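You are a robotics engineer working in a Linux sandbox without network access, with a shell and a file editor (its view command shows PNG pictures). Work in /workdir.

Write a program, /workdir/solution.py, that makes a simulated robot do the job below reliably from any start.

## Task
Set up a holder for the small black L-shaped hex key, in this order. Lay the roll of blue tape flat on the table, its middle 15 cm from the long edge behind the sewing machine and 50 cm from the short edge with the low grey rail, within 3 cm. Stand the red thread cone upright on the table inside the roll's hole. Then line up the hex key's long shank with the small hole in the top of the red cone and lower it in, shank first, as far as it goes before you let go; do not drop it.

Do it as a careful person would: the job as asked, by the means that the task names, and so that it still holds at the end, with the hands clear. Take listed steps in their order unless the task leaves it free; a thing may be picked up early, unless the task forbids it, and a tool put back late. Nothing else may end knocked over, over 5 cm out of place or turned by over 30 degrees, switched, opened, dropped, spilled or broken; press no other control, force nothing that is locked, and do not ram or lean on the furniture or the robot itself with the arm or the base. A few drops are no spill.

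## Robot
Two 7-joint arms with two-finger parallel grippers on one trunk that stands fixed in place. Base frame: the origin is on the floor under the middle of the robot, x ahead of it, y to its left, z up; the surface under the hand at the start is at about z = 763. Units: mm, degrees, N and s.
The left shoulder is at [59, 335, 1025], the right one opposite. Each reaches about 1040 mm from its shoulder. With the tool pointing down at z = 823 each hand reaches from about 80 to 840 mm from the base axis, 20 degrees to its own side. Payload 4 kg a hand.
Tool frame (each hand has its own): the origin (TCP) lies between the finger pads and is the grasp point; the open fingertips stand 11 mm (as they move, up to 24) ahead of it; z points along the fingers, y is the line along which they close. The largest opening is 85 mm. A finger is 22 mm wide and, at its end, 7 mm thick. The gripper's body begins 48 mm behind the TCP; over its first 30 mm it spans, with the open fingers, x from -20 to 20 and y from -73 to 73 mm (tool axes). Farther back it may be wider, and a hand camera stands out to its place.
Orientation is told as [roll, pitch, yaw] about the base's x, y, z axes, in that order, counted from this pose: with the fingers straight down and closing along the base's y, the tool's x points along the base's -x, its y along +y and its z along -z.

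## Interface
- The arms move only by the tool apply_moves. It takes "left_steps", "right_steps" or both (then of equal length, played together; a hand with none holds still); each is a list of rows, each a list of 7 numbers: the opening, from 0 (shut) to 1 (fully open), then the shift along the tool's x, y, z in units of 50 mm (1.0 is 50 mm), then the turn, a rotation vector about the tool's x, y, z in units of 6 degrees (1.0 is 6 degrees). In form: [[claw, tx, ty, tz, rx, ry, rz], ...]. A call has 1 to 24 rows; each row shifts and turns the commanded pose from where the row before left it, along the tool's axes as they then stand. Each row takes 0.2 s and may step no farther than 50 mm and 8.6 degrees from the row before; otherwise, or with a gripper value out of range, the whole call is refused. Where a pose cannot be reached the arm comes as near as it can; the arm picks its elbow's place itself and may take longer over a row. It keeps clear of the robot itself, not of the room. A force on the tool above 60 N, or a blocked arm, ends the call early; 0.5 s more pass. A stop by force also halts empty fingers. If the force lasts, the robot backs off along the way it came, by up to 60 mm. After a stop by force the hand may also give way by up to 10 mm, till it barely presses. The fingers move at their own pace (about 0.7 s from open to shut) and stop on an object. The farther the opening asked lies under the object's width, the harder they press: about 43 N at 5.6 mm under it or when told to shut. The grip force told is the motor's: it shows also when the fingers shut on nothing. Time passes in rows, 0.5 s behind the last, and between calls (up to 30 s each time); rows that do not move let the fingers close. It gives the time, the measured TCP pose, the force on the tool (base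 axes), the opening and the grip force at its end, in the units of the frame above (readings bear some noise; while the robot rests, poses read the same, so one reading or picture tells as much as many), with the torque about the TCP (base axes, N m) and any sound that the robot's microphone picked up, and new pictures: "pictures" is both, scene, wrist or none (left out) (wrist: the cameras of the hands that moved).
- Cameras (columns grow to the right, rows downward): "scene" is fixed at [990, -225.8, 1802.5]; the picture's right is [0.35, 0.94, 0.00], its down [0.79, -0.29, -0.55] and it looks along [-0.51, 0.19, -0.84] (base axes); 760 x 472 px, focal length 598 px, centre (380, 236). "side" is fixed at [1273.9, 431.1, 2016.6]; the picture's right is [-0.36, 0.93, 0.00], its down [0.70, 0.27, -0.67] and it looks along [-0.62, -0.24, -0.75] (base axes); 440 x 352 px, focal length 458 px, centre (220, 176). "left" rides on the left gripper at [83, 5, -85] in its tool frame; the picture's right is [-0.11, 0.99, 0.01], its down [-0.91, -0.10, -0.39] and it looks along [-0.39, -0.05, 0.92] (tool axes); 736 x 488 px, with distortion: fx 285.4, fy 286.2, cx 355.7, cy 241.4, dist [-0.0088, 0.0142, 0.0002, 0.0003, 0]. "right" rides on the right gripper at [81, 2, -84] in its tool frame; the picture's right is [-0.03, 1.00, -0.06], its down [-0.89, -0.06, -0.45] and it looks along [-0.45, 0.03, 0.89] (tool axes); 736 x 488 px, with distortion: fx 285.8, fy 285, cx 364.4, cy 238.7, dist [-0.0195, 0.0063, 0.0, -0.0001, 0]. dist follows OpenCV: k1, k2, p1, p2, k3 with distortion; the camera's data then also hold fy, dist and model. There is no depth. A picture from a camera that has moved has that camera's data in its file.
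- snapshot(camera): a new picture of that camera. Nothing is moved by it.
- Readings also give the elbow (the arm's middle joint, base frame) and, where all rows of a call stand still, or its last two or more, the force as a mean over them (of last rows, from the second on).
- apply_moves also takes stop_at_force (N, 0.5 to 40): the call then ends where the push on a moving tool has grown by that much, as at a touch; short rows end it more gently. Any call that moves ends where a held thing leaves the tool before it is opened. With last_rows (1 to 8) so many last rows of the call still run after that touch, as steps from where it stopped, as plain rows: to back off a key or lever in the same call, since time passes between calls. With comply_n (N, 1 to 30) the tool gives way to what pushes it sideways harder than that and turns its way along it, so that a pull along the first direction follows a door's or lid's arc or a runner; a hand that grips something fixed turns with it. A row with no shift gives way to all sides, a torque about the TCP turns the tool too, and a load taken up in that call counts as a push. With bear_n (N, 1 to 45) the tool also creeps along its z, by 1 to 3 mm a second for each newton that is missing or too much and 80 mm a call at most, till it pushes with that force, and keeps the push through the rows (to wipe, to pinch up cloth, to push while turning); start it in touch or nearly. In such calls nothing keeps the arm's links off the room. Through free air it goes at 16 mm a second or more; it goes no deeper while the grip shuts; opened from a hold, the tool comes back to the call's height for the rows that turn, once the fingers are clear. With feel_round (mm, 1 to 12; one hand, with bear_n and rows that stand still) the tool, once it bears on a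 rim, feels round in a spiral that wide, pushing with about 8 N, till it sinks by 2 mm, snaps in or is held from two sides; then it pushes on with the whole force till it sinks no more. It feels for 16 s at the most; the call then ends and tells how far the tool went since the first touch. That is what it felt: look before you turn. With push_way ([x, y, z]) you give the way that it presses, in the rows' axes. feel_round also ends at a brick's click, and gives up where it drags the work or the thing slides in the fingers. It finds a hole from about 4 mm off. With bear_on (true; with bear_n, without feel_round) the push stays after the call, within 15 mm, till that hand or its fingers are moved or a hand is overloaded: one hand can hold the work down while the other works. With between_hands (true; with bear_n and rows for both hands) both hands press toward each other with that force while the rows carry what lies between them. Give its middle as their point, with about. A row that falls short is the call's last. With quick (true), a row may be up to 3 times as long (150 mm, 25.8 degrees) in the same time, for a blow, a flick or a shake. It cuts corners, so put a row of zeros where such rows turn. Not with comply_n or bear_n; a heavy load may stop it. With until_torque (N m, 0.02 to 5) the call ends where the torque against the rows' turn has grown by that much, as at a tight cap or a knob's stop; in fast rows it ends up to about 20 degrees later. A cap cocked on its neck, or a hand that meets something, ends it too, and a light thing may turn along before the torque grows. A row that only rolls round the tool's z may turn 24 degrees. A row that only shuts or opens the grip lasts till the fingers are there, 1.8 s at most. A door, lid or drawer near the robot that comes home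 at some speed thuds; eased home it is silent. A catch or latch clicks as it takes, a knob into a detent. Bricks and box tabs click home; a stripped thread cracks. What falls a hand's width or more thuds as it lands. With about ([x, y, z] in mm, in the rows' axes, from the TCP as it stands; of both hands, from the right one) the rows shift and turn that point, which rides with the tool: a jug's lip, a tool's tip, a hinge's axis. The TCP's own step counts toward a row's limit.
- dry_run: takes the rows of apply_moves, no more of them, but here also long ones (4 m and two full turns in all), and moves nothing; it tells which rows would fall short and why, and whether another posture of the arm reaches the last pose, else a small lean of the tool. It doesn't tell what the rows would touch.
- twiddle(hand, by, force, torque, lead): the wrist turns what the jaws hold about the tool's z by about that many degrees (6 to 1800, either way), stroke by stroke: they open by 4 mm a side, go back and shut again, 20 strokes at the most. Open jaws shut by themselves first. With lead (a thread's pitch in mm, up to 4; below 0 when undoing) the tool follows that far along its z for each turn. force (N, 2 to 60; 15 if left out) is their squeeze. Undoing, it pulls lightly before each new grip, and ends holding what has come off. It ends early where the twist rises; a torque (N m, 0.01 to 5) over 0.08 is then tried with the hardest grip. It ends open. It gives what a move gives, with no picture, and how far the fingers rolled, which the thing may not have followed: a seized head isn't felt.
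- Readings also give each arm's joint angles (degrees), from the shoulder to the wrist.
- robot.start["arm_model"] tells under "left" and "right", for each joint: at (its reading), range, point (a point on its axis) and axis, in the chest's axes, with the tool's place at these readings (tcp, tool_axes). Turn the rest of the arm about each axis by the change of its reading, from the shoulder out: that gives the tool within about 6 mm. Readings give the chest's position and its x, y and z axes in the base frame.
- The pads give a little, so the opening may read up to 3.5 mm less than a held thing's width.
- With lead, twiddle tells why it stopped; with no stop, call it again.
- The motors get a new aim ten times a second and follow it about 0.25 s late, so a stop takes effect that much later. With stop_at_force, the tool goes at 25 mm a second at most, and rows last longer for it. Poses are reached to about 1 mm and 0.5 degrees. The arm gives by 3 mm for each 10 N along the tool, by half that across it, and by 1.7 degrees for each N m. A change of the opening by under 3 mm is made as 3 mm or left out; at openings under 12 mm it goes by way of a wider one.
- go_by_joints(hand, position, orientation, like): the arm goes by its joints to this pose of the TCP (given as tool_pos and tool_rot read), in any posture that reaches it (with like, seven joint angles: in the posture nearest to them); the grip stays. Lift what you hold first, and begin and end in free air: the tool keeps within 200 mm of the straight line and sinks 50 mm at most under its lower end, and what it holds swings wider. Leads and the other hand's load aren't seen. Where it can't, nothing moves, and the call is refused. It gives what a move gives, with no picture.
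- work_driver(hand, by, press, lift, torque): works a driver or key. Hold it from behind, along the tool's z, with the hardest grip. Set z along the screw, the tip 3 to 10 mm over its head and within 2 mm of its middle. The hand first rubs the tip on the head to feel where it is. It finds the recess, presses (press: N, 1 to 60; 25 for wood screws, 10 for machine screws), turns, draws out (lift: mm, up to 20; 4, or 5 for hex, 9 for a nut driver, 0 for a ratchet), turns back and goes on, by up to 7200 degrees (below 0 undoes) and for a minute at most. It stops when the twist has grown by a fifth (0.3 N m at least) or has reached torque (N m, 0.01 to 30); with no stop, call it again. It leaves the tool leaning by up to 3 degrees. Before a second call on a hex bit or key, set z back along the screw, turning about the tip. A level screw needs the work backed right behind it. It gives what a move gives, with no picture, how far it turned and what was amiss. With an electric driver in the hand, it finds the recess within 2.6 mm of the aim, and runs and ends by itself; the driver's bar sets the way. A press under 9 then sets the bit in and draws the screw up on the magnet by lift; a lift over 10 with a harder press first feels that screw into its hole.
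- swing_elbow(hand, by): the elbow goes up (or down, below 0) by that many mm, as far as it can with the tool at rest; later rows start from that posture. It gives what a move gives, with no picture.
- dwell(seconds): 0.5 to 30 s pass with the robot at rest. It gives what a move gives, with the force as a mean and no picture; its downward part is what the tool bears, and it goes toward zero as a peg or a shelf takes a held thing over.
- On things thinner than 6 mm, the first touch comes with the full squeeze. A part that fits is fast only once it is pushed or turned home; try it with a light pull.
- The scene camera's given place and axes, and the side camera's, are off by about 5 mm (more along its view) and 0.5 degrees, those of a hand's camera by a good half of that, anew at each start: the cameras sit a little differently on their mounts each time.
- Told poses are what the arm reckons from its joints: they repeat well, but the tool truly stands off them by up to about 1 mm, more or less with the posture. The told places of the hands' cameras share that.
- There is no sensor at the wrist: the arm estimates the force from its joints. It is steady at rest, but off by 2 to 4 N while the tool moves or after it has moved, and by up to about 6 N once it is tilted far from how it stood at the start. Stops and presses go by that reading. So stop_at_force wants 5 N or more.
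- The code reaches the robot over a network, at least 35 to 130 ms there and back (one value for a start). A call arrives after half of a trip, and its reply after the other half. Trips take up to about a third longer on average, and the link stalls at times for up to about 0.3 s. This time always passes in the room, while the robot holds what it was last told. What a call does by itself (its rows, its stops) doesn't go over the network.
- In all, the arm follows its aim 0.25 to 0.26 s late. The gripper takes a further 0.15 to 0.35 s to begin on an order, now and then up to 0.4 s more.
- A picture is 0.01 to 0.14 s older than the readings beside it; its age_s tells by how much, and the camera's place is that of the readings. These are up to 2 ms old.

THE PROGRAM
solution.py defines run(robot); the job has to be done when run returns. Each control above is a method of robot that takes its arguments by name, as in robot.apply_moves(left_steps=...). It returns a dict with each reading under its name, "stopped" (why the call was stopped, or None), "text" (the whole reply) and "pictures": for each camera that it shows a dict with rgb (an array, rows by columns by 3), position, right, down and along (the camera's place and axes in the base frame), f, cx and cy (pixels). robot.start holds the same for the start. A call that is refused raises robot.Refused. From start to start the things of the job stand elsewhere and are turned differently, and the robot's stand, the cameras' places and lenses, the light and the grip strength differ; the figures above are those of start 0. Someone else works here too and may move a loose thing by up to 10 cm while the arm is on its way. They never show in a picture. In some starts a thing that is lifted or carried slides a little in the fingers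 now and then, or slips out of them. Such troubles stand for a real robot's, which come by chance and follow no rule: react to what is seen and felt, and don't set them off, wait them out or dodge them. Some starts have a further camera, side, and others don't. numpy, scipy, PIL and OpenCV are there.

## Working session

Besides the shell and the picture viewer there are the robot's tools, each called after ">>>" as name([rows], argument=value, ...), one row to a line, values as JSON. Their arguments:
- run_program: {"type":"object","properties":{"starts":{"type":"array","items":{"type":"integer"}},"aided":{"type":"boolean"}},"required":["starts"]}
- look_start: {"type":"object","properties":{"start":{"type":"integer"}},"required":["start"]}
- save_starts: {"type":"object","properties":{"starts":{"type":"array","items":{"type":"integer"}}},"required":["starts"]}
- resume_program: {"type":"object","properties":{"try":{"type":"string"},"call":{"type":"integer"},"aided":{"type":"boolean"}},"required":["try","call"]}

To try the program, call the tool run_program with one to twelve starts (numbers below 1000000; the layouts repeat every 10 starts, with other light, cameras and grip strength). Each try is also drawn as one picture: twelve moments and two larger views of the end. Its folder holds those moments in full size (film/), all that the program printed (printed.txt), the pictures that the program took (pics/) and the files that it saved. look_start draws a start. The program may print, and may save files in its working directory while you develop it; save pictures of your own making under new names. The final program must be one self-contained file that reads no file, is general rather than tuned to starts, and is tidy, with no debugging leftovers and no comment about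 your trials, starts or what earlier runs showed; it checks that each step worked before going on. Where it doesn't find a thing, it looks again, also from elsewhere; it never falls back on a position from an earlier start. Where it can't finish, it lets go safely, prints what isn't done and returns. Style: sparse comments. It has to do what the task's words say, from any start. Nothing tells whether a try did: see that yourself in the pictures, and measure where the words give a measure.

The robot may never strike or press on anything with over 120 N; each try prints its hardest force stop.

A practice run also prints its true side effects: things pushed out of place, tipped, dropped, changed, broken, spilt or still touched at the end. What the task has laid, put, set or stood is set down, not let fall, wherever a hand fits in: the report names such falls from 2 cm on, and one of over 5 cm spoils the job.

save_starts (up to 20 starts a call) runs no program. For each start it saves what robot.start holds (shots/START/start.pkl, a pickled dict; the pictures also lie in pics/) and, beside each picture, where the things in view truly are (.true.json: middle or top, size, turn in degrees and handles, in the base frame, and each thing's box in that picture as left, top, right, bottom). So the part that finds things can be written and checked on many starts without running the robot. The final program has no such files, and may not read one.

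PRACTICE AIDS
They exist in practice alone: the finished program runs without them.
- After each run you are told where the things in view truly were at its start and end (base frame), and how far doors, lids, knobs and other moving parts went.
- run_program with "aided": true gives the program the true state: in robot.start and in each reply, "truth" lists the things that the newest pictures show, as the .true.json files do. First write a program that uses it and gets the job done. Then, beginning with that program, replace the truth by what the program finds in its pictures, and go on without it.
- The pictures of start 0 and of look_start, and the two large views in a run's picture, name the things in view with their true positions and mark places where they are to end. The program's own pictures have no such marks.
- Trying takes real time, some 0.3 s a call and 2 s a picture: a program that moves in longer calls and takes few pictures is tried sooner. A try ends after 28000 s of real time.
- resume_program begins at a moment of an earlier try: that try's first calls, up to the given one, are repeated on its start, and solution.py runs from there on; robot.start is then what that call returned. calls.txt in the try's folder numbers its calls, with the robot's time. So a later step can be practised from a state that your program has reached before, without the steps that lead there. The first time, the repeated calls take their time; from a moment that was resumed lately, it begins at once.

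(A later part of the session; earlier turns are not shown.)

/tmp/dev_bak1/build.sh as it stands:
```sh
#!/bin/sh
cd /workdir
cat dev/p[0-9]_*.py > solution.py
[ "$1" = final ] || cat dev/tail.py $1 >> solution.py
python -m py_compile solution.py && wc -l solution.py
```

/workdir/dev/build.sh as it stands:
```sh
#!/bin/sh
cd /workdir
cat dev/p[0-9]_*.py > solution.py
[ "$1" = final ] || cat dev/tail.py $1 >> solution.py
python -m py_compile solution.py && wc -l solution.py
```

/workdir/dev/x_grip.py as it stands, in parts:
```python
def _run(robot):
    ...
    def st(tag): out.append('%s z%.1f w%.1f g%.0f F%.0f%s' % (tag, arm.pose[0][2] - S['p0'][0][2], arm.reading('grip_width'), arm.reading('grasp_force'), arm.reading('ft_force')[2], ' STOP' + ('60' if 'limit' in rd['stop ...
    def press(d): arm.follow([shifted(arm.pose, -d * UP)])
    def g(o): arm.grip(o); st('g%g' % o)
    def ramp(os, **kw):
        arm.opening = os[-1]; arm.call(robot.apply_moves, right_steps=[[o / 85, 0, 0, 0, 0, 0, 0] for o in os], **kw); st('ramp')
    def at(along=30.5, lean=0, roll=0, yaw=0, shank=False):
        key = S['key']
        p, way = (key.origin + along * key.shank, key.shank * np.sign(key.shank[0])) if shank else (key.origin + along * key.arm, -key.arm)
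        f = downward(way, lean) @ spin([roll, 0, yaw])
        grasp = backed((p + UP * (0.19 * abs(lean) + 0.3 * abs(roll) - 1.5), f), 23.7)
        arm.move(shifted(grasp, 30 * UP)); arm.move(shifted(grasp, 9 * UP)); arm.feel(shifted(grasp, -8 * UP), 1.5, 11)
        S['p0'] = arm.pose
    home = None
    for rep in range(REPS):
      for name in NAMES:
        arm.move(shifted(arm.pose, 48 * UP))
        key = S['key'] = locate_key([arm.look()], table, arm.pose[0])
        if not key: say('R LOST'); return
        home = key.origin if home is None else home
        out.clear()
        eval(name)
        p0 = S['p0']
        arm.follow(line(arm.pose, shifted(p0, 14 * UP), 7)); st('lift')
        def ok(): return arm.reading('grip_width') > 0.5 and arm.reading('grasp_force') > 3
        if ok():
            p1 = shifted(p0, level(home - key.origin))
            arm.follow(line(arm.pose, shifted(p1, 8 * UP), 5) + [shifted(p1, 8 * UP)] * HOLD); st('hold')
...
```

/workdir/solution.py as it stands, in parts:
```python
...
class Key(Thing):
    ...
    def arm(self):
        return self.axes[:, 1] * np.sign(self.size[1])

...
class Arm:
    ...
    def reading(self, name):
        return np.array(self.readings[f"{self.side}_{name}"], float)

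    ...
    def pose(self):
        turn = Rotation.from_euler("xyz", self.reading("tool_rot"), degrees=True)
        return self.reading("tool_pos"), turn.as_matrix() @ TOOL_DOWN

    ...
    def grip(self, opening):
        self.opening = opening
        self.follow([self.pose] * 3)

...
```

```bash
cd /workdir; for d in $(ls -d runs/* | tail -1); do echo $d; grep '^R' $d/dev.txt | sort -s -k3,3 -b; done
```

```text
runs/011_start4
R FAIL at(18),g(0) | g0 z2.7 w0.0 g26 F-1 STOP | lift z14.0 w0.0 g26 F-1
R FAIL at(18),g(0) | g0 z2.5 w0.0 g23 F4 | lift z11.2 w0.0 g27 F-3 STOP
R FAIL at(18),g(0) | g0 z1.9 w0.0 g26 F4 | lift z12.4 w0.0 g26 F0
R FAIL at(37),g(0) | g0 z2.3 w0.0 g23 F4 | lift z11.6 w0.0 g27 F-3 STOP
R FAIL at(37),g(0) | g0 z2.3 w0.0 g23 F4 | lift z11.6 w0.0 g26 F-2 STOP
R FAIL at(37),g(0) | g0 z2.3 w0.0 g26 F4 STOP60 | lift z12.1 w0.0 g26 F0
R OK   at(46,shank=True),g(0) | g0 z0.0 w3.1 g29 F-1 | lift z14.6 w2.8 g27 F-1 | hold z7.5 w2.8 g28 F-1
R OK   at(46,shank=True),g(0) | g0 z0.1 w3.1 g28 F0 | lift z14.1 w3.1 g27 F-2 | hold z8.2 w2.8 g28 F-1
R OK   at(46,shank=True),g(0) | g0 z0.1 w2.8 g28 F-0 | lift z13.5 w2.8 g28 F-2 | hold z8.2 w2.8 g28 F-1
R FAIL at(lean=-12),g(0) | g0 z2.4 w0.0 g23 F4 | lift z11.6 w0.0 g27 F-2 STOP
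R FAIL at(lean=-12),g(0) | g0 z2.1 w0.0 g26 F3 STOP60 | lift z12.4 w0.0 g27 F-0
R FAIL at(lean=-12),g(0) | g0 z1.0 w1.8 g26 F3 | lift z2.6 w0.0 g26 F2 STOP60
R FAIL at(lean=-4),g(0) | g0 z2.0 w0.0 g26 F3 | lift z12.1 w0.0 g27 F-1
R OK   at(lean=-4),g(0) | g0 z0.0 w2.8 g27 F0 | lift z14.0 w2.8 g27 F-2 | hold z8.0 w2.8 g27 F-1
R FAIL at(lean=-4),g(0) | g0 z2.4 w0.0 g27 F4 | lift z11.8 w0.0 g26 F-1
R FAIL at(lean=4),g(0) | g0 z1.7 w0.0 g25 F2 | lift z12.1 w0.0 g24 F-2
R FAIL at(lean=4),g(0) | g0 z2.1 w0.0 g23 F0 STOP60 | lift z13.3 w0.0 g27 F-1 STOP
R FAIL at(lean=4),g(0) | g0 z2.0 w2.4 g0 F0 STOP60 | lift z12.8 w0.0 g27 F-2
R FAIL at(roll=3),g(0) | g0 z1.8 w0.0 g26 F3 | lift z12.0 w0.0 g26 F-1
R FAIL at(roll=3),g(0) | g0 z1.5 w0.0 g23 F3 | lift z11.7 w0.0 g27 F-1 STOP
R FAIL at(roll=3),g(0) | g0 z1.9 w0.0 g26 F2 | lift z12.1 w0.0 g26 F-0
R FAIL at(yaw=10),g(0) | g0 z2.5 w0.0 g24 F4 | lift z9.9 w0.0 g26 F0 STOP
R FAIL at(yaw=10),g(0) | g0 z2.3 w0.0 g27 F4 | lift z11.6 w0.0 g27 F-1
R FAIL at(yaw=10),g(0) | g0 z2.4 w0.0 g23 F4 | lift z11.2 w0.0 g26 F-1 STOP
```

```bash
cd /workdir && dev/build.sh dev/x_grip.py; cat >> solution.py <<'E'
NAMES = ['at(22,shank=True),g(0)', 'at(35,shank=True),g(0)', 'at(),g(3.0)', 'at(60,shank=True),g(0)', 'at(),g(2.4)', 'at(88,shank=True),g(0)', 'at(),g(4.5),press(3),g(0)', 'at(),g(4.5),press(7),g(0)', 'at(),press(7),g(0)', 'at(),press(7),ramp([17,14,11,8,5,2,2,2])']
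E
```

```text
1581 solution.py
```

>>> resume_program(try="007_start4", call=68)

```text
start 4: the program ran to its end; ended at 486 s after 254 calls; force stops 1, the hardest at 60 N; side effects: none; picture: runs/012_start4/film.png
truly, at the start (base frame, mm): masking tape middle [293.0, -53.0, 770.0], turned -156.0 degrees; table's back leaf top [357.0, 28.0, 758.0], turned 87.0 degrees; red thread cone middle [294.0, 283.0, 817.0], turned -136.0 degrees; hex key middle [468.0, -277.0, 760.0], turned 127.0 degrees; brown patch middle [629.0, -258.0, 863.0], its own corners [[690.0, -321.0, 863.0], [679.0, -186.0, 863.0], [567.0, -195.0, 863.0], [578.0, -331.0, 863.0]], 100% lying open; brown patch middle [630.0, -259.0, 860.0], its own corners [[691.0, -321.0, 860.0], [686.0, -191.0, 860.0], [574.0, -191.0, 860.0], [573.0, -327.0, 860.0]], 100% lying open; brown patch middle [631.0, -259.0, 861.0], its own corners [[684.0, -330.0, 861.0], [696.0, -201.0, 861.0], [578.0, -189.0, 861.0], [572.0, -324.0, 861.0]], 100% lying open; tied bundle of patches middle [627.0, -259.0, 844.0], turned 89.0 degrees; blue thread cone middle [407.0, 281.0, 817.0], turned 90.0 degrees; tied bundle of patches middle [630.0, -257.0, 812.0], turned 90.0 degrees; foot pressure knob middle [815.0, -36.0, 1030.0], turned to 0.0 degrees (shut -180.0, open 180.0); foot lifter lever middle [758.0, -23.0, 873.0], turned to 80.0 degrees (shut 0.0, open 80.0); tied bundle of patches middle [628.0, -256.0, 777.0], turned 90.0 degrees; brown thread cone middle [588.0, 448.0, 844.0], turned 87.0 degrees
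truly, at the end (base frame, mm): masking tape middle [360.0, -81.0, 770.0], turned -157.0 degrees; table's back leaf top [357.0, 28.0, 758.0], turned 87.0 degrees; red thread cone middle [360.0, -81.0, 817.0], turned -136.0 degrees; hex key middle [468.0, -282.0, 760.0], turned 138.0 degrees; tied bundle of patches middle [649.0, -256.0, 812.0], turned 92.0 degrees; tied bundle of patches middle [651.0, -259.0, 844.0], turned 90.0 degrees; brown patch middle [648.0, -258.0, 863.0], its own corners [[711.0, -320.0, 863.0], [697.0, -185.0, 863.0], [585.0, -197.0, 863.0], [599.0, -331.0, 863.0]], 100% lying open; brown patch middle [651.0, -259.0, 860.0], its own corners [[714.0, -319.0, 860.0], [706.0, -190.0, 860.0], [594.0, -192.0, 860.0], [596.0, -328.0, 860.0]], 100% lying open; brown patch middle [652.0, -259.0, 861.0], its own corners [[706.0, -328.0, 861.0], [715.0, -199.0, 861.0], [597.0, -189.0, 861.0], [594.0, -325.0, 861.0]], 100% lying open; tied bundle of patches middle [646.0, -255.0, 777.0], turned 91.0 degrees; brown patch middle [601.0, -449.0, 775.0], its own corners [[620.0, -535.0, 775.0], [682.0, -414.0, 775.0], [582.0, -363.0, 775.0], [520.0, -484.0, 775.0]], 100% lying open; brown patch middle [603.0, -451.0, 773.0], its own corners [[626.0, -536.0, 773.0], [682.0, -412.0, 773.0], [572.0, -369.0, 773.0], [523.0, -489.0, 773.0]], 100% lying open; tied bundle of patches middle [605.0, -450.0, 766.0], turned 60.0 degrees; blue thread cone middle [407.0, 281.0, 817.0], turned 90.0 degrees; grey tie strip middle [822.0, -323.0, 760.0], its own corners [[883.0, -317.0, 759.0], [763.0, -421.0, 759.0], [755.0, -409.0, 759.0], [871.0, -325.0, 759.0]], 100% lying open; tied bundle of patches middle [772.0, -503.0, 814.0], turned 76.0 degrees
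truly, parts that move: foot pressure knob turns from -180 (shut) to 180 (open) degrees: 0 at the start, 0 to 0 on the way, 0 at the end; foot lifter lever turns from 0 (shut) to 80 (open) degrees: 80 at the start, 80 to 80 on the way, 80 at the end
```

```bash
cd /workdir; for d in $(ls -d runs/* | tail -1); do echo $d; grep '^R' $d/dev.txt | sort -s -k3,3 -b; done
```

```text
runs/012_start4
R LOST
R FAIL at(),g(2.4) | g2.4 z0.3 w2.4 g27 F0 | lift z2.6 w0.0 g3 F4 STOP60
R FAIL at(),g(2.4) | g2.4 z2.9 w2.1 g0 F-1 STOP | lift z14.2 w2.1 g0 F-1
R FAIL at(),g(2.4) | g2.4 z0.3 w2.4 g27 F2 | lift z13.3 w0.0 g0 F-2 STOP
R FAIL at(),g(3.0) | g3 z0.0 w3.8 g0 F-0 | lift z13.8 w3.8 g0 F-2
R FAIL at(),g(3.0) | g3 z2.5 w2.1 g0 F2 STOP | lift z12.9 w2.1 g0 F-1
R FAIL at(),g(3.0) | g3 z0.0 w3.8 g0 F1 | lift z14.0 w3.8 g0 F-2
R OK   at(),g(4.5),press(3),g(0) | g4.5 z0.0 w3.8 g0 F-1 | g0 z0.3 w2.4 g27 F5 | lift z10.5 w2.4 g27 F-0 | hold z8.2 w2.4 g28 F-2
R OK   at(),g(4.5),press(3),g(0) | g4.5 z0.0 w3.8 g0 F-0 | g0 z-0.1 w3.1 g28 F6 | lift z11.4 w3.1 g28 F-1 | hold z8.1 w3.1 g28 F-0
R OK   at(),g(4.5),press(7),g(0) | g4.5 z0.1 w3.8 g0 F-2 | g0 z0.0 w2.8 g27 F14 | lift z6.6 w2.4 g28 F-2 | hold z8.0 w2.4 g28 F-1
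R OK   at(),g(4.5),press(7),g(0) | g4.5 z0.0 w3.8 g0 F-1 | g0 z-0.2 w2.4 g28 F16 | lift z7.1 w2.4 g27 F-1 | hold z8.0 w2.4 g27 F-2
R FAIL at(),press(7),g(0) | g0 z-0.2 w2.4 g27 F14 | lift z6.8 w0.0 g26 F-2 STOP
R FAIL at(),press(7),g(0) | g0 z0.1 w2.4 g28 F16 | lift z7.2 w0.0 g26 F-1 STOP
R FAIL at(),press(7),ramp([17,14,11,8,5,2,2,2]) | ramp z0.1 w11.2 g0 F-1 STOP | lift z14.1 w2.4 g0 F-0
R OK   at(),press(7),ramp([17,14,11,8,5,2,2,2]) | ramp z-0.1 w2.8 g14 F15 | lift z6.3 w2.4 g14 F-2 | hold z8.1 w2.4 g14 F-1
R OK   at(22,shank=True),g(0) | g0 z0.1 w3.1 g28 F-1 | lift z14.0 w3.1 g29 F-1 | hold z7.5 w3.1 g28 F-2
R OK   at(22,shank=True),g(0) | g0 z0.1 w3.1 g27 F-0 | lift z13.9 w3.1 g28 F-2 | hold z7.9 w3.1 g27 F-0
R OK   at(22,shank=True),g(0) | g0 z0.1 w3.1 g28 F0 | lift z13.8 w3.1 g28 F-1 | hold z8.2 w3.1 g28 F-0
R OK   at(35,shank=True),g(0) | g0 z0.0 w3.1 g28 F-2 | lift z13.9 w3.1 g28 F-1 | hold z7.8 w3.1 g28 F-2
R OK   at(35,shank=True),g(0) | g0 z0.2 w3.1 g28 F0 | lift z14.0 w3.1 g27 F-1 | hold z7.9 w2.8 g28 F-0
R OK   at(35,shank=True),g(0) | g0 z0.0 w3.1 g28 F1 | lift z14.2 w3.1 g28 F-2 | hold z7.9 w3.1 g28 F-0
R OK   at(60,shank=True),g(0) | g0 z0.0 w2.8 g28 F0 | lift z13.6 w2.8 g28 F-2 | hold z8.3 w2.8 g28 F-2
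R OK   at(60,shank=True),g(0) | g0 z0.1 w2.8 g28 F-0 | lift z14.1 w2.8 g28 F-1 | hold z7.7 w2.8 g28 F-1
R OK   at(60,shank=True),g(0) | g0 z0.0 w2.8 g27 F-0 | lift z14.8 w2.8 g28 F-1 | hold z7.6 w2.8 g27 F-0
R OK   at(88,shank=True),g(0) | g0 z0.1 w2.8 g28 F-0 | lift z12.7 w2.8 g27 F0 | hold z8.4 w2.8 g28 F-2
R FAIL at(88,shank=True),g(0) | g0 z2.4 w0.0 g27 F5 | lift z12.0 w0.0 g27 F-1
R OK   at(88,shank=True),g(0) | g0 z0.1 w2.8 g27 F-0 | lift z14.1 w2.8 g27 F-1 | hold z8.4 w2.8 g27 F-2
```

```bash
cd /workdir && dev/build.sh dev/x_grip.py; sed -i 's/home = key.origin if home is None else home/home = key.origin + [80, -50, 0] if home is None else home/' solution.py; cat >> solution.py <<'E'
REPS, HOLD = 6, 18
NAMES = ['at(),g(4.5),press(3),g(0)', 'at(),g(4.5),press(7),g(0)', 'at(35,shank=True),g(4.5),press(3),g(0)', 'at(55,shank=True),g(4.5),press(7),g(0)', 'at(45,shank=True),g(0)']
E
```

```text
1581 solution.py
```

>>> resume_program(try="006_start1", call=199)

```text
start 1: the program ran to its end; ended at 816 s after 309 calls; force stops 2, the hardest at 106 N; side effects: the hand isn't clear of hex key; picture: runs/013_start1/film.png
truly, at the start (base frame, mm): masking tape middle [706.0, -33.0, 765.0], turned -5.0 degrees; table's back leaf top [739.0, 37.0, 752.0], turned 45.0 degrees; red thread cone middle [803.0, 217.0, 811.0], turned 128.0 degrees; hex key middle [413.0, -147.0, 753.0], turned 124.0 degrees
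truly, at the end (base frame, mm): masking tape middle [665.0, -51.0, 765.0], turned -3.0 degrees; table's back leaf top [739.0, 37.0, 752.0], turned 45.0 degrees; red thread cone middle [664.0, -50.0, 811.0], turned 128.0 degrees; hex key middle [470.0, -293.0, 753.0], turned 98.0 degrees; brown patch middle [597.0, -480.0, 768.0], its own corners [[553.0, -556.0, 768.0], [680.0, -509.0, 768.0], [641.0, -403.0, 768.0], [513.0, -451.0, 768.0]], 100% lying open; brown patch middle [597.0, -482.0, 767.0], its own corners [[557.0, -560.0, 767.0], [681.0, -507.0, 767.0], [629.0, -401.0, 767.0], [512.0, -457.0, 767.0]], 100% lying open; tied bundle of patches middle [599.0, -483.0, 759.0], turned 17.0 degrees; tied bundle of patches middle [747.0, -355.0, 770.0], turned 47.0 degrees; tied bundle of patches middle [748.0, -357.0, 805.0], turned 48.0 degrees; tied bundle of patches middle [744.0, -357.0, 837.0], turned 46.0 degrees; brown patch middle [746.0, -358.0, 856.0], its own corners [[749.0, -446.0, 856.0], [832.0, -338.0, 856.0], [743.0, -269.0, 856.0], [660.0, -377.0, 856.0]], 100% lying open; brown patch middle [746.0, -359.0, 854.0], its own corners [[750.0, -445.0, 853.0], [834.0, -347.0, 854.0], [751.0, -271.0, 854.0], [659.0, -370.0, 854.0]], 100% lying open; brown patch middle [747.0, -360.0, 855.0], its own corners [[739.0, -448.0, 855.0], [834.0, -360.0, 855.0], [756.0, -272.0, 855.0], [660.0, -368.0, 855.0]], 100% lying open; blue thread cone middle [957.0, 207.0, 811.0], turned 86.0 degrees; tied bundle of patches middle [687.0, -633.0, 770.0], turned 35.0 degrees; tied bundle of patches middle [685.0, -635.0, 807.0], turned 34.0 degrees
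truly, parts that move: foot lifter lever turns from 0 (shut) to 80 (open) degrees: 80 at the start, 80 to 80 on the way, 80 at the end
```

```bash
cd /workdir; for d in $(ls -d runs/* | tail -1); do echo $d; grep '^R' $d/dev.txt | sort -s -k3,3 -b; done
```

```text
runs/013_start1
R OK   at(),g(4.5),press(3),g(0) | g4.5 z0.1 w4.8 g0 F2 | g0 z-0.1 w2.4 g86 F8 | lift z11.6 w2.4 g85 F-1 | hold z8.1 w2.4 g86 F-1
R OK   at(),g(4.5),press(3),g(0) | g4.5 z0.0 w4.0 g0 F2 | g0 z-0.2 w2.8 g86 F6 | lift z11.1 w2.8 g86 F-2 | hold z8.4 w2.4 g86 F-0
R OK   at(),g(4.5),press(3),g(0) | g4.5 z0.1 w4.0 g0 F0 | g0 z-0.1 w3.2 g86 F5 | lift z11.1 w3.2 g87 F-2 | hold z7.9 w3.2 g87 F-1
R OK   at(),g(4.5),press(3),g(0) | g4.5 z0.0 w4.0 g0 F1 | g0 z-0.1 w2.4 g85 F7 | lift z11.1 w2.4 g86 F-2 | hold z7.7 w2.4 g85 F-1
R FAIL at(),g(4.5),press(3),g(0) | g4.5 z0.0 w4.0 g0 F-0 | g0 z2.8 w0.0 g73 F1 STOP | lift z13.0 w0.0 g73 F-2
R FAIL at(),g(4.5),press(3),g(0) | g4.5 z0.1 w4.0 g0 F-0 | g0 z2.5 w0.0 g72 F0 STOP | lift z13.8 w0.0 g73 F-3
R FAIL at(),g(4.5),press(7),g(0) | g4.5 z0.0 w4.0 g0 F1 | g0 z-0.2 w0.0 g73 F0 STOP60 | lift z13.9 w0.0 g73 F-3
R OK   at(),g(4.5),press(7),g(0) | g4.5 z0.1 w4.0 g0 F2 | g0 z-0.1 w2.8 g86 F18 | lift z6.6 w2.8 g86 F-1 | hold z8.7 w2.8 g86 F-1
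R OK   at(),g(4.5),press(7),g(0) | g4.5 z0.0 w3.2 g14 F-1 | g0 z0.0 w3.2 g14 F16 | lift z6.4 w3.2 g14 F-2 | hold z8.4 w3.6 g14 F-2
R FAIL at(),g(4.5),press(7),g(0) | g4.5 z0.2 w4.0 g0 F0 | g0 z2.3 w0.0 g82 F17 | lift z5.0 w0.0 g72 F-2 STOP
R FAIL at(),g(4.5),press(7),g(0) | g4.5 z0.0 w4.0 g0 F2 | g0 z-0.2 w2.4 g86 F17 | lift z7.4 w0.0 g72 F-2 STOP
R OK   at(),g(4.5),press(7),g(0) | g4.5 z0.0 w4.0 g0 F-0 | g0 z-0.1 w2.8 g86 F15 | lift z7.1 w2.8 g86 F-3 | hold z8.3 w2.8 g86 F-2
R FAIL at(35,shank=True),g(4.5),press(3),g(0) | g4.5 z2.6 w4.0 g0 F5 | g0 z2.3 w0.0 g82 F10 | lift z9.1 w0.0 g73 F-1 STOP
R FAIL at(35,shank=True),g(4.5),press(3),g(0) | g4.5 z2.8 w4.0 g0 F0 STOP | g0 z2.3 w0.0 g82 F6 | lift z11.2 w0.0 g73 F-2 STOP
R FAIL at(35,shank=True),g(4.5),press(3),g(0) | g4.5 z2.4 w0.0 g8 F4 | g0 z2.2 w0.0 g8 F8 | lift z8.9 w4.0 g0 F-3 STOP
R FAIL at(35,shank=True),g(4.5),press(3),g(0) | g4.5 z2.7 w4.0 g0 F-0 STOP | g0 z2.1 w0.0 g82 F6 | lift z11.5 w0.0 g73 F-2 STOP
R FAIL at(35,shank=True),g(4.5),press(3),g(0) | g4.5 z3.3 w4.0 g0 F-1 STOP | g0 z2.6 w0.0 g81 F5 | lift z11.5 w0.0 g73 F-2 STOP
R OK   at(35,shank=True),g(4.5),press(3),g(0) | g4.5 z0.2 w2.8 g13 F0 | g0 z0.2 w2.8 g13 F6 | lift z10.8 w2.8 g13 F-2 | hold z7.9 w2.8 g14 F-1
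R FAIL at(45,shank=True),g(0) | g0 z2.2 w0.0 g74 F5 | lift z11.7 w0.0 g73 F-1
R FAIL at(45,shank=True),g(0) | g0 z2.3 w0.0 g82 F4 | lift z11.4 w0.0 g73 F-1 STOP
R FAIL at(45,shank=True),g(0) | g0 z2.8 w0.0 g73 F2 STOP60 | lift z13.5 w0.0 g73 F-4
R FAIL at(45,shank=True),g(0) | g0 z2.4 w0.0 g82 F4 | lift z11.3 w0.0 g73 F-3 STOP
R FAIL at(45,shank=True),g(0) | g0 z2.3 w0.0 g82 F4 | lift z11.3 w0.0 g73 F-2 STOP
R FAIL at(45,shank=True),g(0) | g0 z2.4 w0.0 g82 F3 | lift z11.5 w0.0 g73 F-3 STOP
R OK   at(55,shank=True),g(4.5),press(7),g(0) | g4.5 z0.2 w2.8 g13 F1 | g0 z0.1 w2.8 g14 F15 | lift z6.8 w2.8 g14 F-2 | hold z8.3 w2.8 g13 F-2
R FAIL at(55,shank=True),g(4.5),press(7),g(0) | g4.5 z0.0 w4.0 g0 F1 | g0 z2.6 w0.0 g73 F2 STOP | lift z12.2 w0.0 g72 F-2
R FAIL at(55,shank=True),g(4.5),press(7),g(0) | g4.5 z-0.1 w4.0 g0 F-0 | g0 z-0.5 w0.0 g73 F14 | lift z3.8 w0.0 g73 F-2 STOP
R OK   at(55,shank=True),g(4.5),press(7),g(0) | g4.5 z0.2 w2.8 g12 F0 | g0 z0.4 w2.8 g13 F15 | lift z6.2 w2.8 g14 F-1 | hold z8.8 w2.8 g13 F-1
R FAIL at(55,shank=True),g(4.5),press(7),g(0) | g4.5 z0.1 w4.0 g0 F1 | g0 z2.3 w0.0 g81 F17 | lift z4.7 w0.0 g73 F-2 STOP
R FAIL at(55,shank=True),g(4.5),press(7),g(0) | g4.5 z0.0 w4.0 g0 F0 | g0 z2.4 w0.0 g73 F-1 STOP | lift z13.9 w0.0 g72 F-3
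```

```bash
cd /workdir && python - <<'E'
s=open('dev/x_grip.py').read()
s=s.replace("    home = None\n","""    def creep(first, step, wide=0):
        o = first
        while o > 1.5:
            if wide or o == first: arm.grip(o + (wide or 3.2))
            arm.grip(o); out.append('%.1f>%.1f%s' % (o, arm.reading('grip_width'), '!' if rd['stopped'] else ''))
            if arm.reading('grasp_force') > 3 or arm.pose[0][2] - S['p0'][0][2] > 1.5: break
            o -= step
        st('end')
    home = None
""").replace("home = key.origin if home","home = key.origin + ([80, -50, 0] if MOUNT[0] > 1 else [-60, 0, 0]) if home")
open('dev/x_grip.py','w').write(s)
E
dev/build.sh dev/x_grip.py; cat >> solution.py <<'E'
REPS, HOLD = 3, 6
NAMES = ['at(),creep(4.8,0.3)', 'at(),creep(4.8,0.3,3.5)', 'at(45,shank=True),creep(4.8,0.3)', 'at(45,shank=True),creep(4.8,0.3,3.5)', 'at(45,shank=True),creep(5.7,0.3,8)']
E
```

```text
1589 solution.py
```

>>> resume_program(try="006_start1", call=199)

```text
start 1: the program ran to its end; ended at 755 s after 286 calls; force stops 0; side effects: the hand isn't clear of hex key; picture: runs/014_start1/film.png
truly, at the start (base frame, mm): masking tape middle [706.0, -33.0, 765.0], turned -5.0 degrees; table's back leaf top [739.0, 37.0, 752.0], turned 45.0 degrees; red thread cone middle [803.0, 217.0, 811.0], turned 128.0 degrees; hex key middle [413.0, -147.0, 753.0], turned 124.0 degrees
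truly, at the end (base frame, mm): masking tape middle [665.0, -51.0, 765.0], turned -3.0 degrees; table's back leaf top [739.0, 37.0, 752.0], turned 45.0 degrees; red thread cone middle [664.0, -50.0, 811.0], turned 128.0 degrees; hex key middle [487.0, -294.0, 753.0], turned 125.0 degrees; brown patch middle [597.0, -480.0, 768.0], its own corners [[553.0, -556.0, 768.0], [680.0, -509.0, 768.0], [641.0, -403.0, 768.0], [513.0, -451.0, 768.0]], 100% lying open; brown patch middle [597.0, -482.0, 767.0], its own corners [[557.0, -560.0, 767.0], [681.0, -507.0, 767.0], [629.0, -401.0, 767.0], [512.0, -457.0, 767.0]], 100% lying open; tied bundle of patches middle [599.0, -483.0, 759.0], turned 17.0 degrees; tied bundle of patches middle [747.0, -355.0, 770.0], turned 47.0 degrees; tied bundle of patches middle [748.0, -357.0, 805.0], turned 48.0 degrees; tied bundle of patches middle [744.0, -357.0, 837.0], turned 46.0 degrees; brown patch middle [746.0, -358.0, 856.0], its own corners [[749.0, -446.0, 856.0], [832.0, -338.0, 856.0], [743.0, -269.0, 856.0], [660.0, -377.0, 856.0]], 100% lying open; brown patch middle [746.0, -359.0, 854.0], its own corners [[750.0, -445.0, 853.0], [834.0, -347.0, 854.0], [751.0, -271.0, 854.0], [659.0, -370.0, 854.0]], 100% lying open; brown patch middle [747.0, -360.0, 855.0], its own corners [[739.0, -448.0, 855.0], [834.0, -360.0, 855.0], [756.0, -272.0, 855.0], [660.0, -368.0, 855.0]], 100% lying open; blue thread cone middle [957.0, 207.0, 811.0], turned 86.0 degrees; tied bundle of patches middle [687.0, -633.0, 770.0], turned 35.0 degrees; tied bundle of patches middle [685.0, -635.0, 807.0], turned 34.0 degrees
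```

```bash
cd /workdir; for d in $(ls -d runs/* | tail -1); do echo $d; grep '^R' $d/dev.txt | sort -s -k3,3 -b; done
```

```text
runs/014_start1
R FAIL at(),creep(4.8,0.3) | 4.8>4.0 | 4.5>4.0 | 4.2>4.0 | 3.9>4.0 | 3.6>4.0 | 3.3>4.0 | 3.0>4.0 | 2.7>4.0 | 2.4>0.0 | end z2.5 w0.0 g8 F10 | lift z11.6 w2.4 g0 F-2
R FAIL at(),creep(4.8,0.3) | 4.8>3.6! | end z2.6 w3.6 g0 F-1 STOP | lift z13.6 w4.0 g0 F-2
R FAIL at(),creep(4.8,0.3) | 4.8>4.0 | 4.5>4.0 | 4.2>4.0 | 3.9>4.0 | 3.6>4.0 | 3.3>4.0 | 3.0>4.0 | 2.7>4.0 | 2.4>4.0 | 2.1>4.0 | 1.8>2.4 | end z0.2 w2.4 g54 F0 | lift z14.0 w0.0 g0 F-3 STOP
R FAIL at(),creep(4.8,0.3,3.5) | 4.8>4.8 | 4.5>4.8 | 4.2>4.0 | 3.9>3.2 | 3.6>3.6 | 3.3>4.0 | 3.0>1.6 | end z1.4 w1.6 g12 F5 | lift z12.6 w2.4 g0 F-3
R OK   at(),creep(4.8,0.3,3.5) | 4.8>4.4 | 4.5>4.0 | 4.2>4.0 | 3.9>3.6 | 3.6>2.8 | end z0.1 w2.8 g86 F-0 | lift z13.9 w2.8 g86 F-3 | hold z8.4 w2.8 g86 F-0
R OK   at(),creep(4.8,0.3,3.5) | 4.8>5.6! | 4.5>4.4 | 4.2>3.6 | 3.9>2.8 | end z0.2 w2.8 g19 F-1 | lift z14.1 w2.8 g18 F-2 | hold z7.5 w2.8 g19 F-1
R FAIL at(45,shank=True),creep(4.8,0.3) | 4.8>4.0 | 4.5>4.0 | 4.2>4.0 | 3.9>4.0 | 3.6>4.0 | 3.3>4.0 | 3.0>4.0 | 2.7>4.0 | 2.4>4.0 | 2.1>4.0 | 1.8>11.2 | 1.5>1.6 | end z2.1 w1.6 g0 F4 | lift z11.9 w1.6 g0 F-3
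R FAIL at(45,shank=True),creep(4.8,0.3) | 4.8>4.4 | 4.5>4.4 | 4.2>4.4 | 3.9>4.4 | 3.6>4.4 | 3.3>4.4 | 3.0>4.4 | 2.7>4.4 | 2.4>2.0 | end z2.5 w2.0 g0 F3 | lift z11.1 w2.0 g0 F-2
R FAIL at(45,shank=True),creep(4.8,0.3) | 4.8>4.0 | 4.5>4.0 | 4.2>4.0 | 3.9>4.0 | 3.6>4.0 | 3.3>3.6 | 3.0>4.0 | 2.7>4.0 | 2.4>4.0 | 2.1>4.0 | 1.8>10.8 | 1.5>0.0 | end z2.7 w0.0 g0 F1 | lift z10.8 w1.2 g0 F-2
R FAIL at(45,shank=True),creep(4.8,0.3,3.5) | 4.8>4.8 | 4.5>4.4 | 4.2>3.2 | 3.9>3.6 | 3.6>3.2 | end z2.0 w3.2 g0 F4 | lift z12.6 w3.2 g0 F-3
R OK   at(45,shank=True),creep(4.8,0.3,3.5) | 4.8>4.8 | 4.5>3.6 | 4.2>4.8 | 3.9>2.8 | end z0.1 w2.8 g21 F0 | lift z13.9 w2.8 g20 F-2 | hold z8.2 w2.8 g21 F1
R OK   at(45,shank=True),creep(4.8,0.3,3.5) | 4.8>4.8 | 4.5>3.6 | 4.2>4.0 | 3.9>3.6 | 3.6>3.2! | end z0.1 w3.2 g16 F1 STOP | lift z14.4 w2.8 g86 F-4 | hold z7.8 w2.8 g85 F0
R OK   at(45,shank=True),creep(5.7,0.3,8) | 5.7>4.4 | 5.4>4.8 | 5.1>5.6 | 4.8>5.2 | 4.5>4.8 | 4.2>3.2 | end z0.2 w3.2 g18 F1 | lift z14.4 w3.2 g18 F-2 | hold z8.4 w2.8 g18 F-1
R FAIL at(45,shank=True),creep(5.7,0.3,8) | 5.7>6.0 | 5.4>6.0 | 5.1>4.0 | 4.8>4.4 | 4.5>4.8 | 4.2>3.6 | 3.9>4.0 | 3.6>4.0 | 3.3>4.0 | 3.0>2.4 | end z2.5 w2.4 g0 F4 | lift z11.5 w2.4 g0 F-2
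R FAIL at(45,shank=True),creep(5.7,0.3,8) | 5.7>6.0 | 5.4>6.0 | 5.1>6.0 | 4.8>4.0 | 4.5>4.0 | 4.2>3.6 | 3.9>3.6 | 3.6>3.2 | 3.3>4.0 | end z2.2 w4.0 g0 F5 | lift z11.3 w4.0 g0 F-2
```

```bash
cd /workdir && ls && ls dev runs && cat dev/build.sh && wc -l dev/p*.py && cat dev/p1_base.py dev/p2_view.py
```

```text
__pycache__
dev
pics
runs
shots
solution.py
start0
dev:
build.sh
common.py
e1.py
e2.py
ed.py
few.py
kin0.py
lib0.py
m1.png
m2.png
m3.png
mont.py
p1_base.py
p2_view.py
p3_things.py
p4_kin.py
p5_arms.py
p6_job.py
pk.py
t1.py
t2.py
t3.py
t_bias.py
t_cal.py
t_cam.py
t_cam2.py
t_dbg.py
t_find.py
t_fing.py
t_fp.py
t_kin.py
t_plan.py
t_prof.py
t_trk.py
tail.py
view0.py
x_grip.py
z.png
zoom.py

runs:
002_start0
003_start0
003_start6
005_start6
006_start0
006_start1
006_start6
007_start1
007_start2
007_start3
007_start4
008_start4
009_start4
010_start1
011_start4
012_start4
013_start1
014_start1
#!/bin/sh
cd /workdir
cat dev/p[0-9]_*.py > solution.py
[ "$1" = final ] || cat dev/tail.py $1 >> solution.py
python -m py_compile solution.py && wc -l solution.py
   92 dev/p1_base.py
  185 dev/p2_view.py
  429 dev/p3_things.py
  111 dev/p4_kin.py
  198 dev/p5_arms.py
  458 dev/p6_job.py
    4 dev/pk.py
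 1477 total
"""Sets up the hex key's holder: tape roll to its place, red cone into the roll, key into the cone.

Units are mm, degrees and N, in the base frame. A pose is a pair (position, axes as columns).
"""
from contextlib import suppress
from dataclasses import dataclass, replace
from functools import cached_property, partial
from itertools import islice, product

import cv2
import numpy as np
from scipy.ndimage import binary_dilation, gaussian_filter1d, map_coordinates
from scipy.spatial import cKDTree
from scipy.spatial.transform import Rotation

STEPS = ("laying the roll in its place", "standing the cone in the roll", "lowering the key into the cone")
GOAL_FROM_RAIL_EDGE = 500.0
GOAL_FROM_BACK_EDGE = 150.0
MOST_ROUNDS = 16

ROUGH_TABLE_Z = 760.0
STRIP = (1220.0, 480.0)  # the part of the table behind the sewing machine
# Kept out of, as (from along, from inward, up to height): the work beside the machine, the machine, its thread stand.
FIXTURES = ((0.0, 480.0, 160.0), (470.0, 480.0, 350.0), (1000.0, 250.0, 900.0))
TRAVEL_HEIGHT = 230.0
LEAST_GAP, AMPLE_GAP = 6.0, 30.0
SWINGS = (0, 20, -20, 40, -40, 60, -60)  # of the elbow, from straight up

FULL_OPENING = 85.0
TOUCH_FORCE = 6.0
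UP = np.array([0.0, 0.0, 1.0])
TOOL_DOWN = np.diag([-1.0, 1.0, -1.0])
NOWHERE = (np.zeros(3), np.eye(3))


class Setback(Exception):
    """A step did not work; the scene has to be looked at again."""


# ---------------------------------------------------------------- geometry

def norm(v):
    return np.linalg.norm(v, axis=-1)


def unit(v):
    v = np.asarray(v, float)
    return v / np.maximum(norm(v), 1e-9)[..., None]


def level(v):
    return np.asarray(v, float) * [1, 1, 0]


def heading(degrees):
    a = np.radians(degrees)
    return np.stack([np.cos(a), np.sin(a), np.zeros_like(a)], -1)


def spin(degrees_vector):
    return Rotation.from_rotvec(degrees_vector, degrees=True).as_matrix()


def angle(a, b):
    return np.degrees(np.arccos(np.clip(unit(a) @ unit(b), -1, 1)))


def swing_onto(a, b):
    return spin(unit(np.cross(a, b)) * angle(a, b))


def axes(z, x):
    z = unit(z)
    x = unit(x - z * (x @ z))
    return np.column_stack([x, np.cross(z, x), z])


def downward(way, lean):
    """Tool axes with the camera on that side, and the fingers leaning that way from straight down."""
    return axes(np.tan(np.radians(lean)) * way - UP, way)


def spokes(axis, count):
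    other = heading(0.0) if abs(axis[0]) < 0.8 else heading(90.0)
    return heading(np.arange(count) * 360.0 / count) @ axes(axis, other).T


def tip_reach(opening):
    """How far the fingertips stand ahead of the TCP."""
    return np.interp(opening, [0, 15, 30, 45, 60, 72, 85], [24.2, 24.0, 23.2, 21.4, 18.5, 15.2, 11.0])


# ---------------------------------------------------------------- pictures

class View:
    """A picture with its camera. mount corrects the camera's told place, in its own axes."""

    def __init__(self, picture, mount=(0.0, 0.0, 0.0), weight=1.0):
        self.axes = np.array([picture[k] for k in ("right", "down", "along")], float)
        self.place = np.asarray(picture["position"], float) + np.asarray(mount) @ self.axes
        self.focal = np.array([picture["f"], picture.get("fy", picture["f"])], float)
        self.centre = np.array([picture["cx"], picture["cy"]], float) - 0.5
        self.dist = np.asarray(picture.get("dist", np.zeros(5)), float)
        self.weight, self.lines = weight, {}
        rgb = cv2.GaussianBlur(np.asarray(picture["rgb"], np.float32), (0, 0), 0.6)
        self.size = np.array(rgb.shape[1::-1])
        some = rgb[::4, ::4].reshape(-1, 3)
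        low = some.min(1)
        pale = some[(low >= 0.7 * np.percentile(low, 95)) & (low > 0.55 * some.max(1))]
        self.rgb = rgb / (np.median(pale, 0) if len(pale) else np.float32(180))

    def project(self, points):
        local = (np.asarray(points) - self.place) @ self.axes.T
        depth = np.maximum(local[..., 2], 1.0)
        x, y = local[..., 0] / depth, local[..., 1] / depth
        k1, k2, p1, p2, k3 = self.dist
        r2 = np.minimum(x * x + y * y, 3.2)
        gain = 1 + r2 * (k1 + r2 * (k2 + r2 * k3)) + 2 * np.clip(p1 * y + p2 * x, -0.02, 0.02)
        return np.stack([x * gain + p2 * r2, y * gain + p1 * r2], -1) * self.focal + self.centre

    def on_plane(self, pixel, z):
        ray = np.append((pixel - self.centre) / self.focal, 1.0)
        for _ in range(5):
            ray[:2] += (pixel - self.project(self.place + 100 * ray @ self.axes)) / self.focal
        ray = ray @ self.axes
        return self.place + ray * (z - self.place[2]) / min(ray[2], -1e-3)

    def covers(self, pixels, margin=2):
        return np.all((pixels >= margin) & (pixels <= self.size - 1 - margin), -1)

    def pixels_per_mm(self, point):
        return self.focal[0] / max((point - self.place) @ self.axes[2], 20.0)

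    def seen_at(self, image, points):
        return sample(image, self.project(points), "constant")

    @cached_property
    def bright(self):
        return self.rgb.max(2)

    @cached_property
    def blueness(self):
        r, g, b = np.moveaxis(self.rgb, 2, 0)
        return np.maximum((b - r - np.maximum(g - b, 0)) / (b + r + 0.15), 0)

    @cached_property
    def redness(self):
        r, g, b = np.moveaxis(self.rgb, 2, 0)
        return np.maximum((r - np.maximum(g, b) - np.maximum(g - b, 0)) / (r + g + 0.12), 0.06)

    @cached_property
    def bare(self):
        """1 where the picture looks like the pale table top."""
        low = self.rgb.min(2)
        return ((low > 0.4) & (low > 0.72 * self.bright)).astype(np.float32)

    def dark_lines(self, width):
        """Contrast of dark lines up to that many pixels wide."""
        width = round(width)
        if width not in self.lines:
            beside = closed(self.bright, width)
            self.lines[width] = cv2.GaussianBlur((beside - self.bright) / (beside + 0.1), (0, 0), max(0.3 * width, 0.4))
        return self.lines[width]


def closed(image, width):
    size = 2 * int(width * 0.6 + 3) + 1
    return cv2.morphologyEx(image, cv2.MORPH_CLOSE, cv2.getStructuringElement(cv2.MORPH_ELLIPSE, (size, size)))


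def sample(image, pixels, mode="nearest"):
    return map_coordinates(image, [pixels[..., 1], pixels[..., 0]], order=1, mode=mode)


def peaks(scores):
    """Sub-sample index of the highest value in each row."""
    rows = np.arange(len(scores))
    at = np.clip(scores.argmax(1), 1, scores.shape[1] - 2)
    a, b, c = scores[rows, at - 1], scores[rows, at], scores[rows, at + 1]
    return at + np.clip(0.5 * (c - a) / np.maximum(2 * b - a - c, 1e-9), -1, 1)


def find_edges(view, image, pixels, normals, reach, least):
    """Offsets along the normals to where the image falls off, and which of them count."""
    steps = np.arange(-reach - 2, reach + 2.25, 0.5)
    values = sample(image, pixels[:, None] + normals[:, None] * steps[:, None])
    drop = values[:, :-8] - values[:, 8:]
    rough = steps[4:-4][(drop * (1 - 0.3 * (steps[4:-4] / reach) ** 2)).argmax(1)]
    near = rough[:, None] + np.arange(-4, 4.25, 0.5)
    across = pixels[:, None] + normals[:, None] * near[..., None]
    colours = np.stack([sample(view.rgb[..., k], across) for k in range(3)], -1)
    change = colours[:, 11] - colours[:, 5]
    slope = (gaussian_filter1d(colours, 1.0, axis=1, order=1) * change[:, None]).sum(-1)
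    offsets = rough - 2 + 0.5 * peaks(slope[:, 4:13])
    return offsets, (drop.max(1) > least) & view.covers(pixels, reach)


def find_ridges(view, image, pixels, normals, reach, least):
    steps = np.arange(-reach, reach + 0.25, 0.5)
    values = sample(image, pixels[:, None] + normals[:, None] * steps[:, None])
    offsets = -reach + 0.5 * peaks(values)
    return offsets, (values.max(1) > least) & (abs(offsets) < reach - 0.5) & view.covers(pixels, reach)


@dataclass
class Outline:
    """Model points (by index) to be matched in one view, along normals in its picture."""
    index: np.ndarray
    normals: np.ndarray
    image: np.ndarray
    least: float
    find: object = find_edges
    weight: float = 1.0


def picture_normals(view, points, along, outward):
    pixels = view.project(points)
    normals = unit(view.project(points + along) - pixels)[:, ::-1] * [1, -1]
    side = ((view.project(points + outward) - pixels) * normals).sum(1)
    return normals * np.where(side < 0, -1, 1)[:, None]


def fit(points_of, outlines_of, views, spread, reaches):
    """Fits a model's parameters (0 at first, with that spread) to its outlines in the views.

    Returns them and, for each view, the share of the outline that lies where the model has it.
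    """
    spread = np.asarray(spread, float)
    x = np.zeros(len(spread))
    for reach_mm in reaches:
        points = points_of(x)
        nudged = np.array([points_of(x + 0.01 * step) for step in np.diag(spread)])
        slopes, gaps, weights, owners = [], [], [], []
        for k, view in enumerate(views):
            pixels = view.project(points)
            motion = (view.project(nudged) - pixels) * 100
            reach = float(np.clip(np.ceil(reach_mm * view.pixels_per_mm(points.mean(0))), 3, 40))
            for o in outlines_of(x, view):
                gap, found = o.find(view, o.image, pixels[o.index], o.normals, reach, o.least)
                slopes.append((motion[:, o.index] * o.normals).sum(-1).T)
                gaps.append(gap)
                weights.append(found * o.weight * view.weight)
                owners.append(np.full((len(gap), 2), (k, reach)))
        slopes, gaps, weights, owners = map(np.concatenate, (slopes, gaps, weights, owners))
        left = gaps
        for share in (0.6, 0.4, 0.25, 0.15, 0.15):
            w = weights / (1 + (left / np.maximum(share * owners[:, 1], 0.8)) ** 2) ** 2
            step = np.linalg.solve(slopes.T * w @ slopes + np.eye(len(x)), slopes.T @ (w * gaps) - x / spread)
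            left = gaps - slopes @ step
        x = x + step * spread
    matched = (weights > 0) & (abs(left) < 2.0)
    return x, [matched[owners[:, 0] == k].mean() for k in range(len(views))]


def calibrate(view, tool):
    """The correction to a hand camera's told place, from where its picture shows the open pads."""
    edges = [((9.7, 44.0, 10.8), (9.7, 49.0, 10.8), (1, 0, 0), 10),
             ((6.5, 41.9, 10.8), (-6.0, 41.9, 10.8), (0, -1, 0), 10),
             ((-11.1, 42.6, 5.0), (-11.1, 42.6, -20.0), (0, -1, 0), 14),
             ((9.7, 50.0, 9.5), (9.7, 50.0, 3.0), (0, 1, 0), 5)]
    points, along, outward = (np.concatenate(part) for part in zip(*[
        (np.linspace(a, b, n), np.tile(unit(np.subtract(b, a)), (n, 1)), np.tile(out, (n, 1)))
        for a, b, out, n in edges]))
    points, along, outward = (np.concatenate([p, p * [1, -1, 1]]) @ tool[1].T for p in (points, along, outward))
    points = points + tool[0]
    dark = -np.log(view.bright + 0.1)
    normals = picture_normals(view, points, along, outward)
    shifts = np.array(list(product(np.arange(-9, 9.1, 0.75), np.arange(-9, 9.1, 0.75), np.arange(-18, 18.1, 1.5))))
    pixels = view.project(points - (shifts @ view.axes)[:, None])
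    drop = sample(dark, pixels - 2 * normals) - sample(dark, pixels + 2 * normals)
    rough = shifts[np.clip(drop, -0.1, 0.6).mean(1).argmax()]
    fine, shares = fit(lambda x: points - (rough + x) @ view.axes,
                       lambda x, _: [Outline(np.arange(len(points)), normals, dark, 0.15)],
                       [view], [3, 3, 3], (1, 1))
    return rough + fine, shares[0]
```

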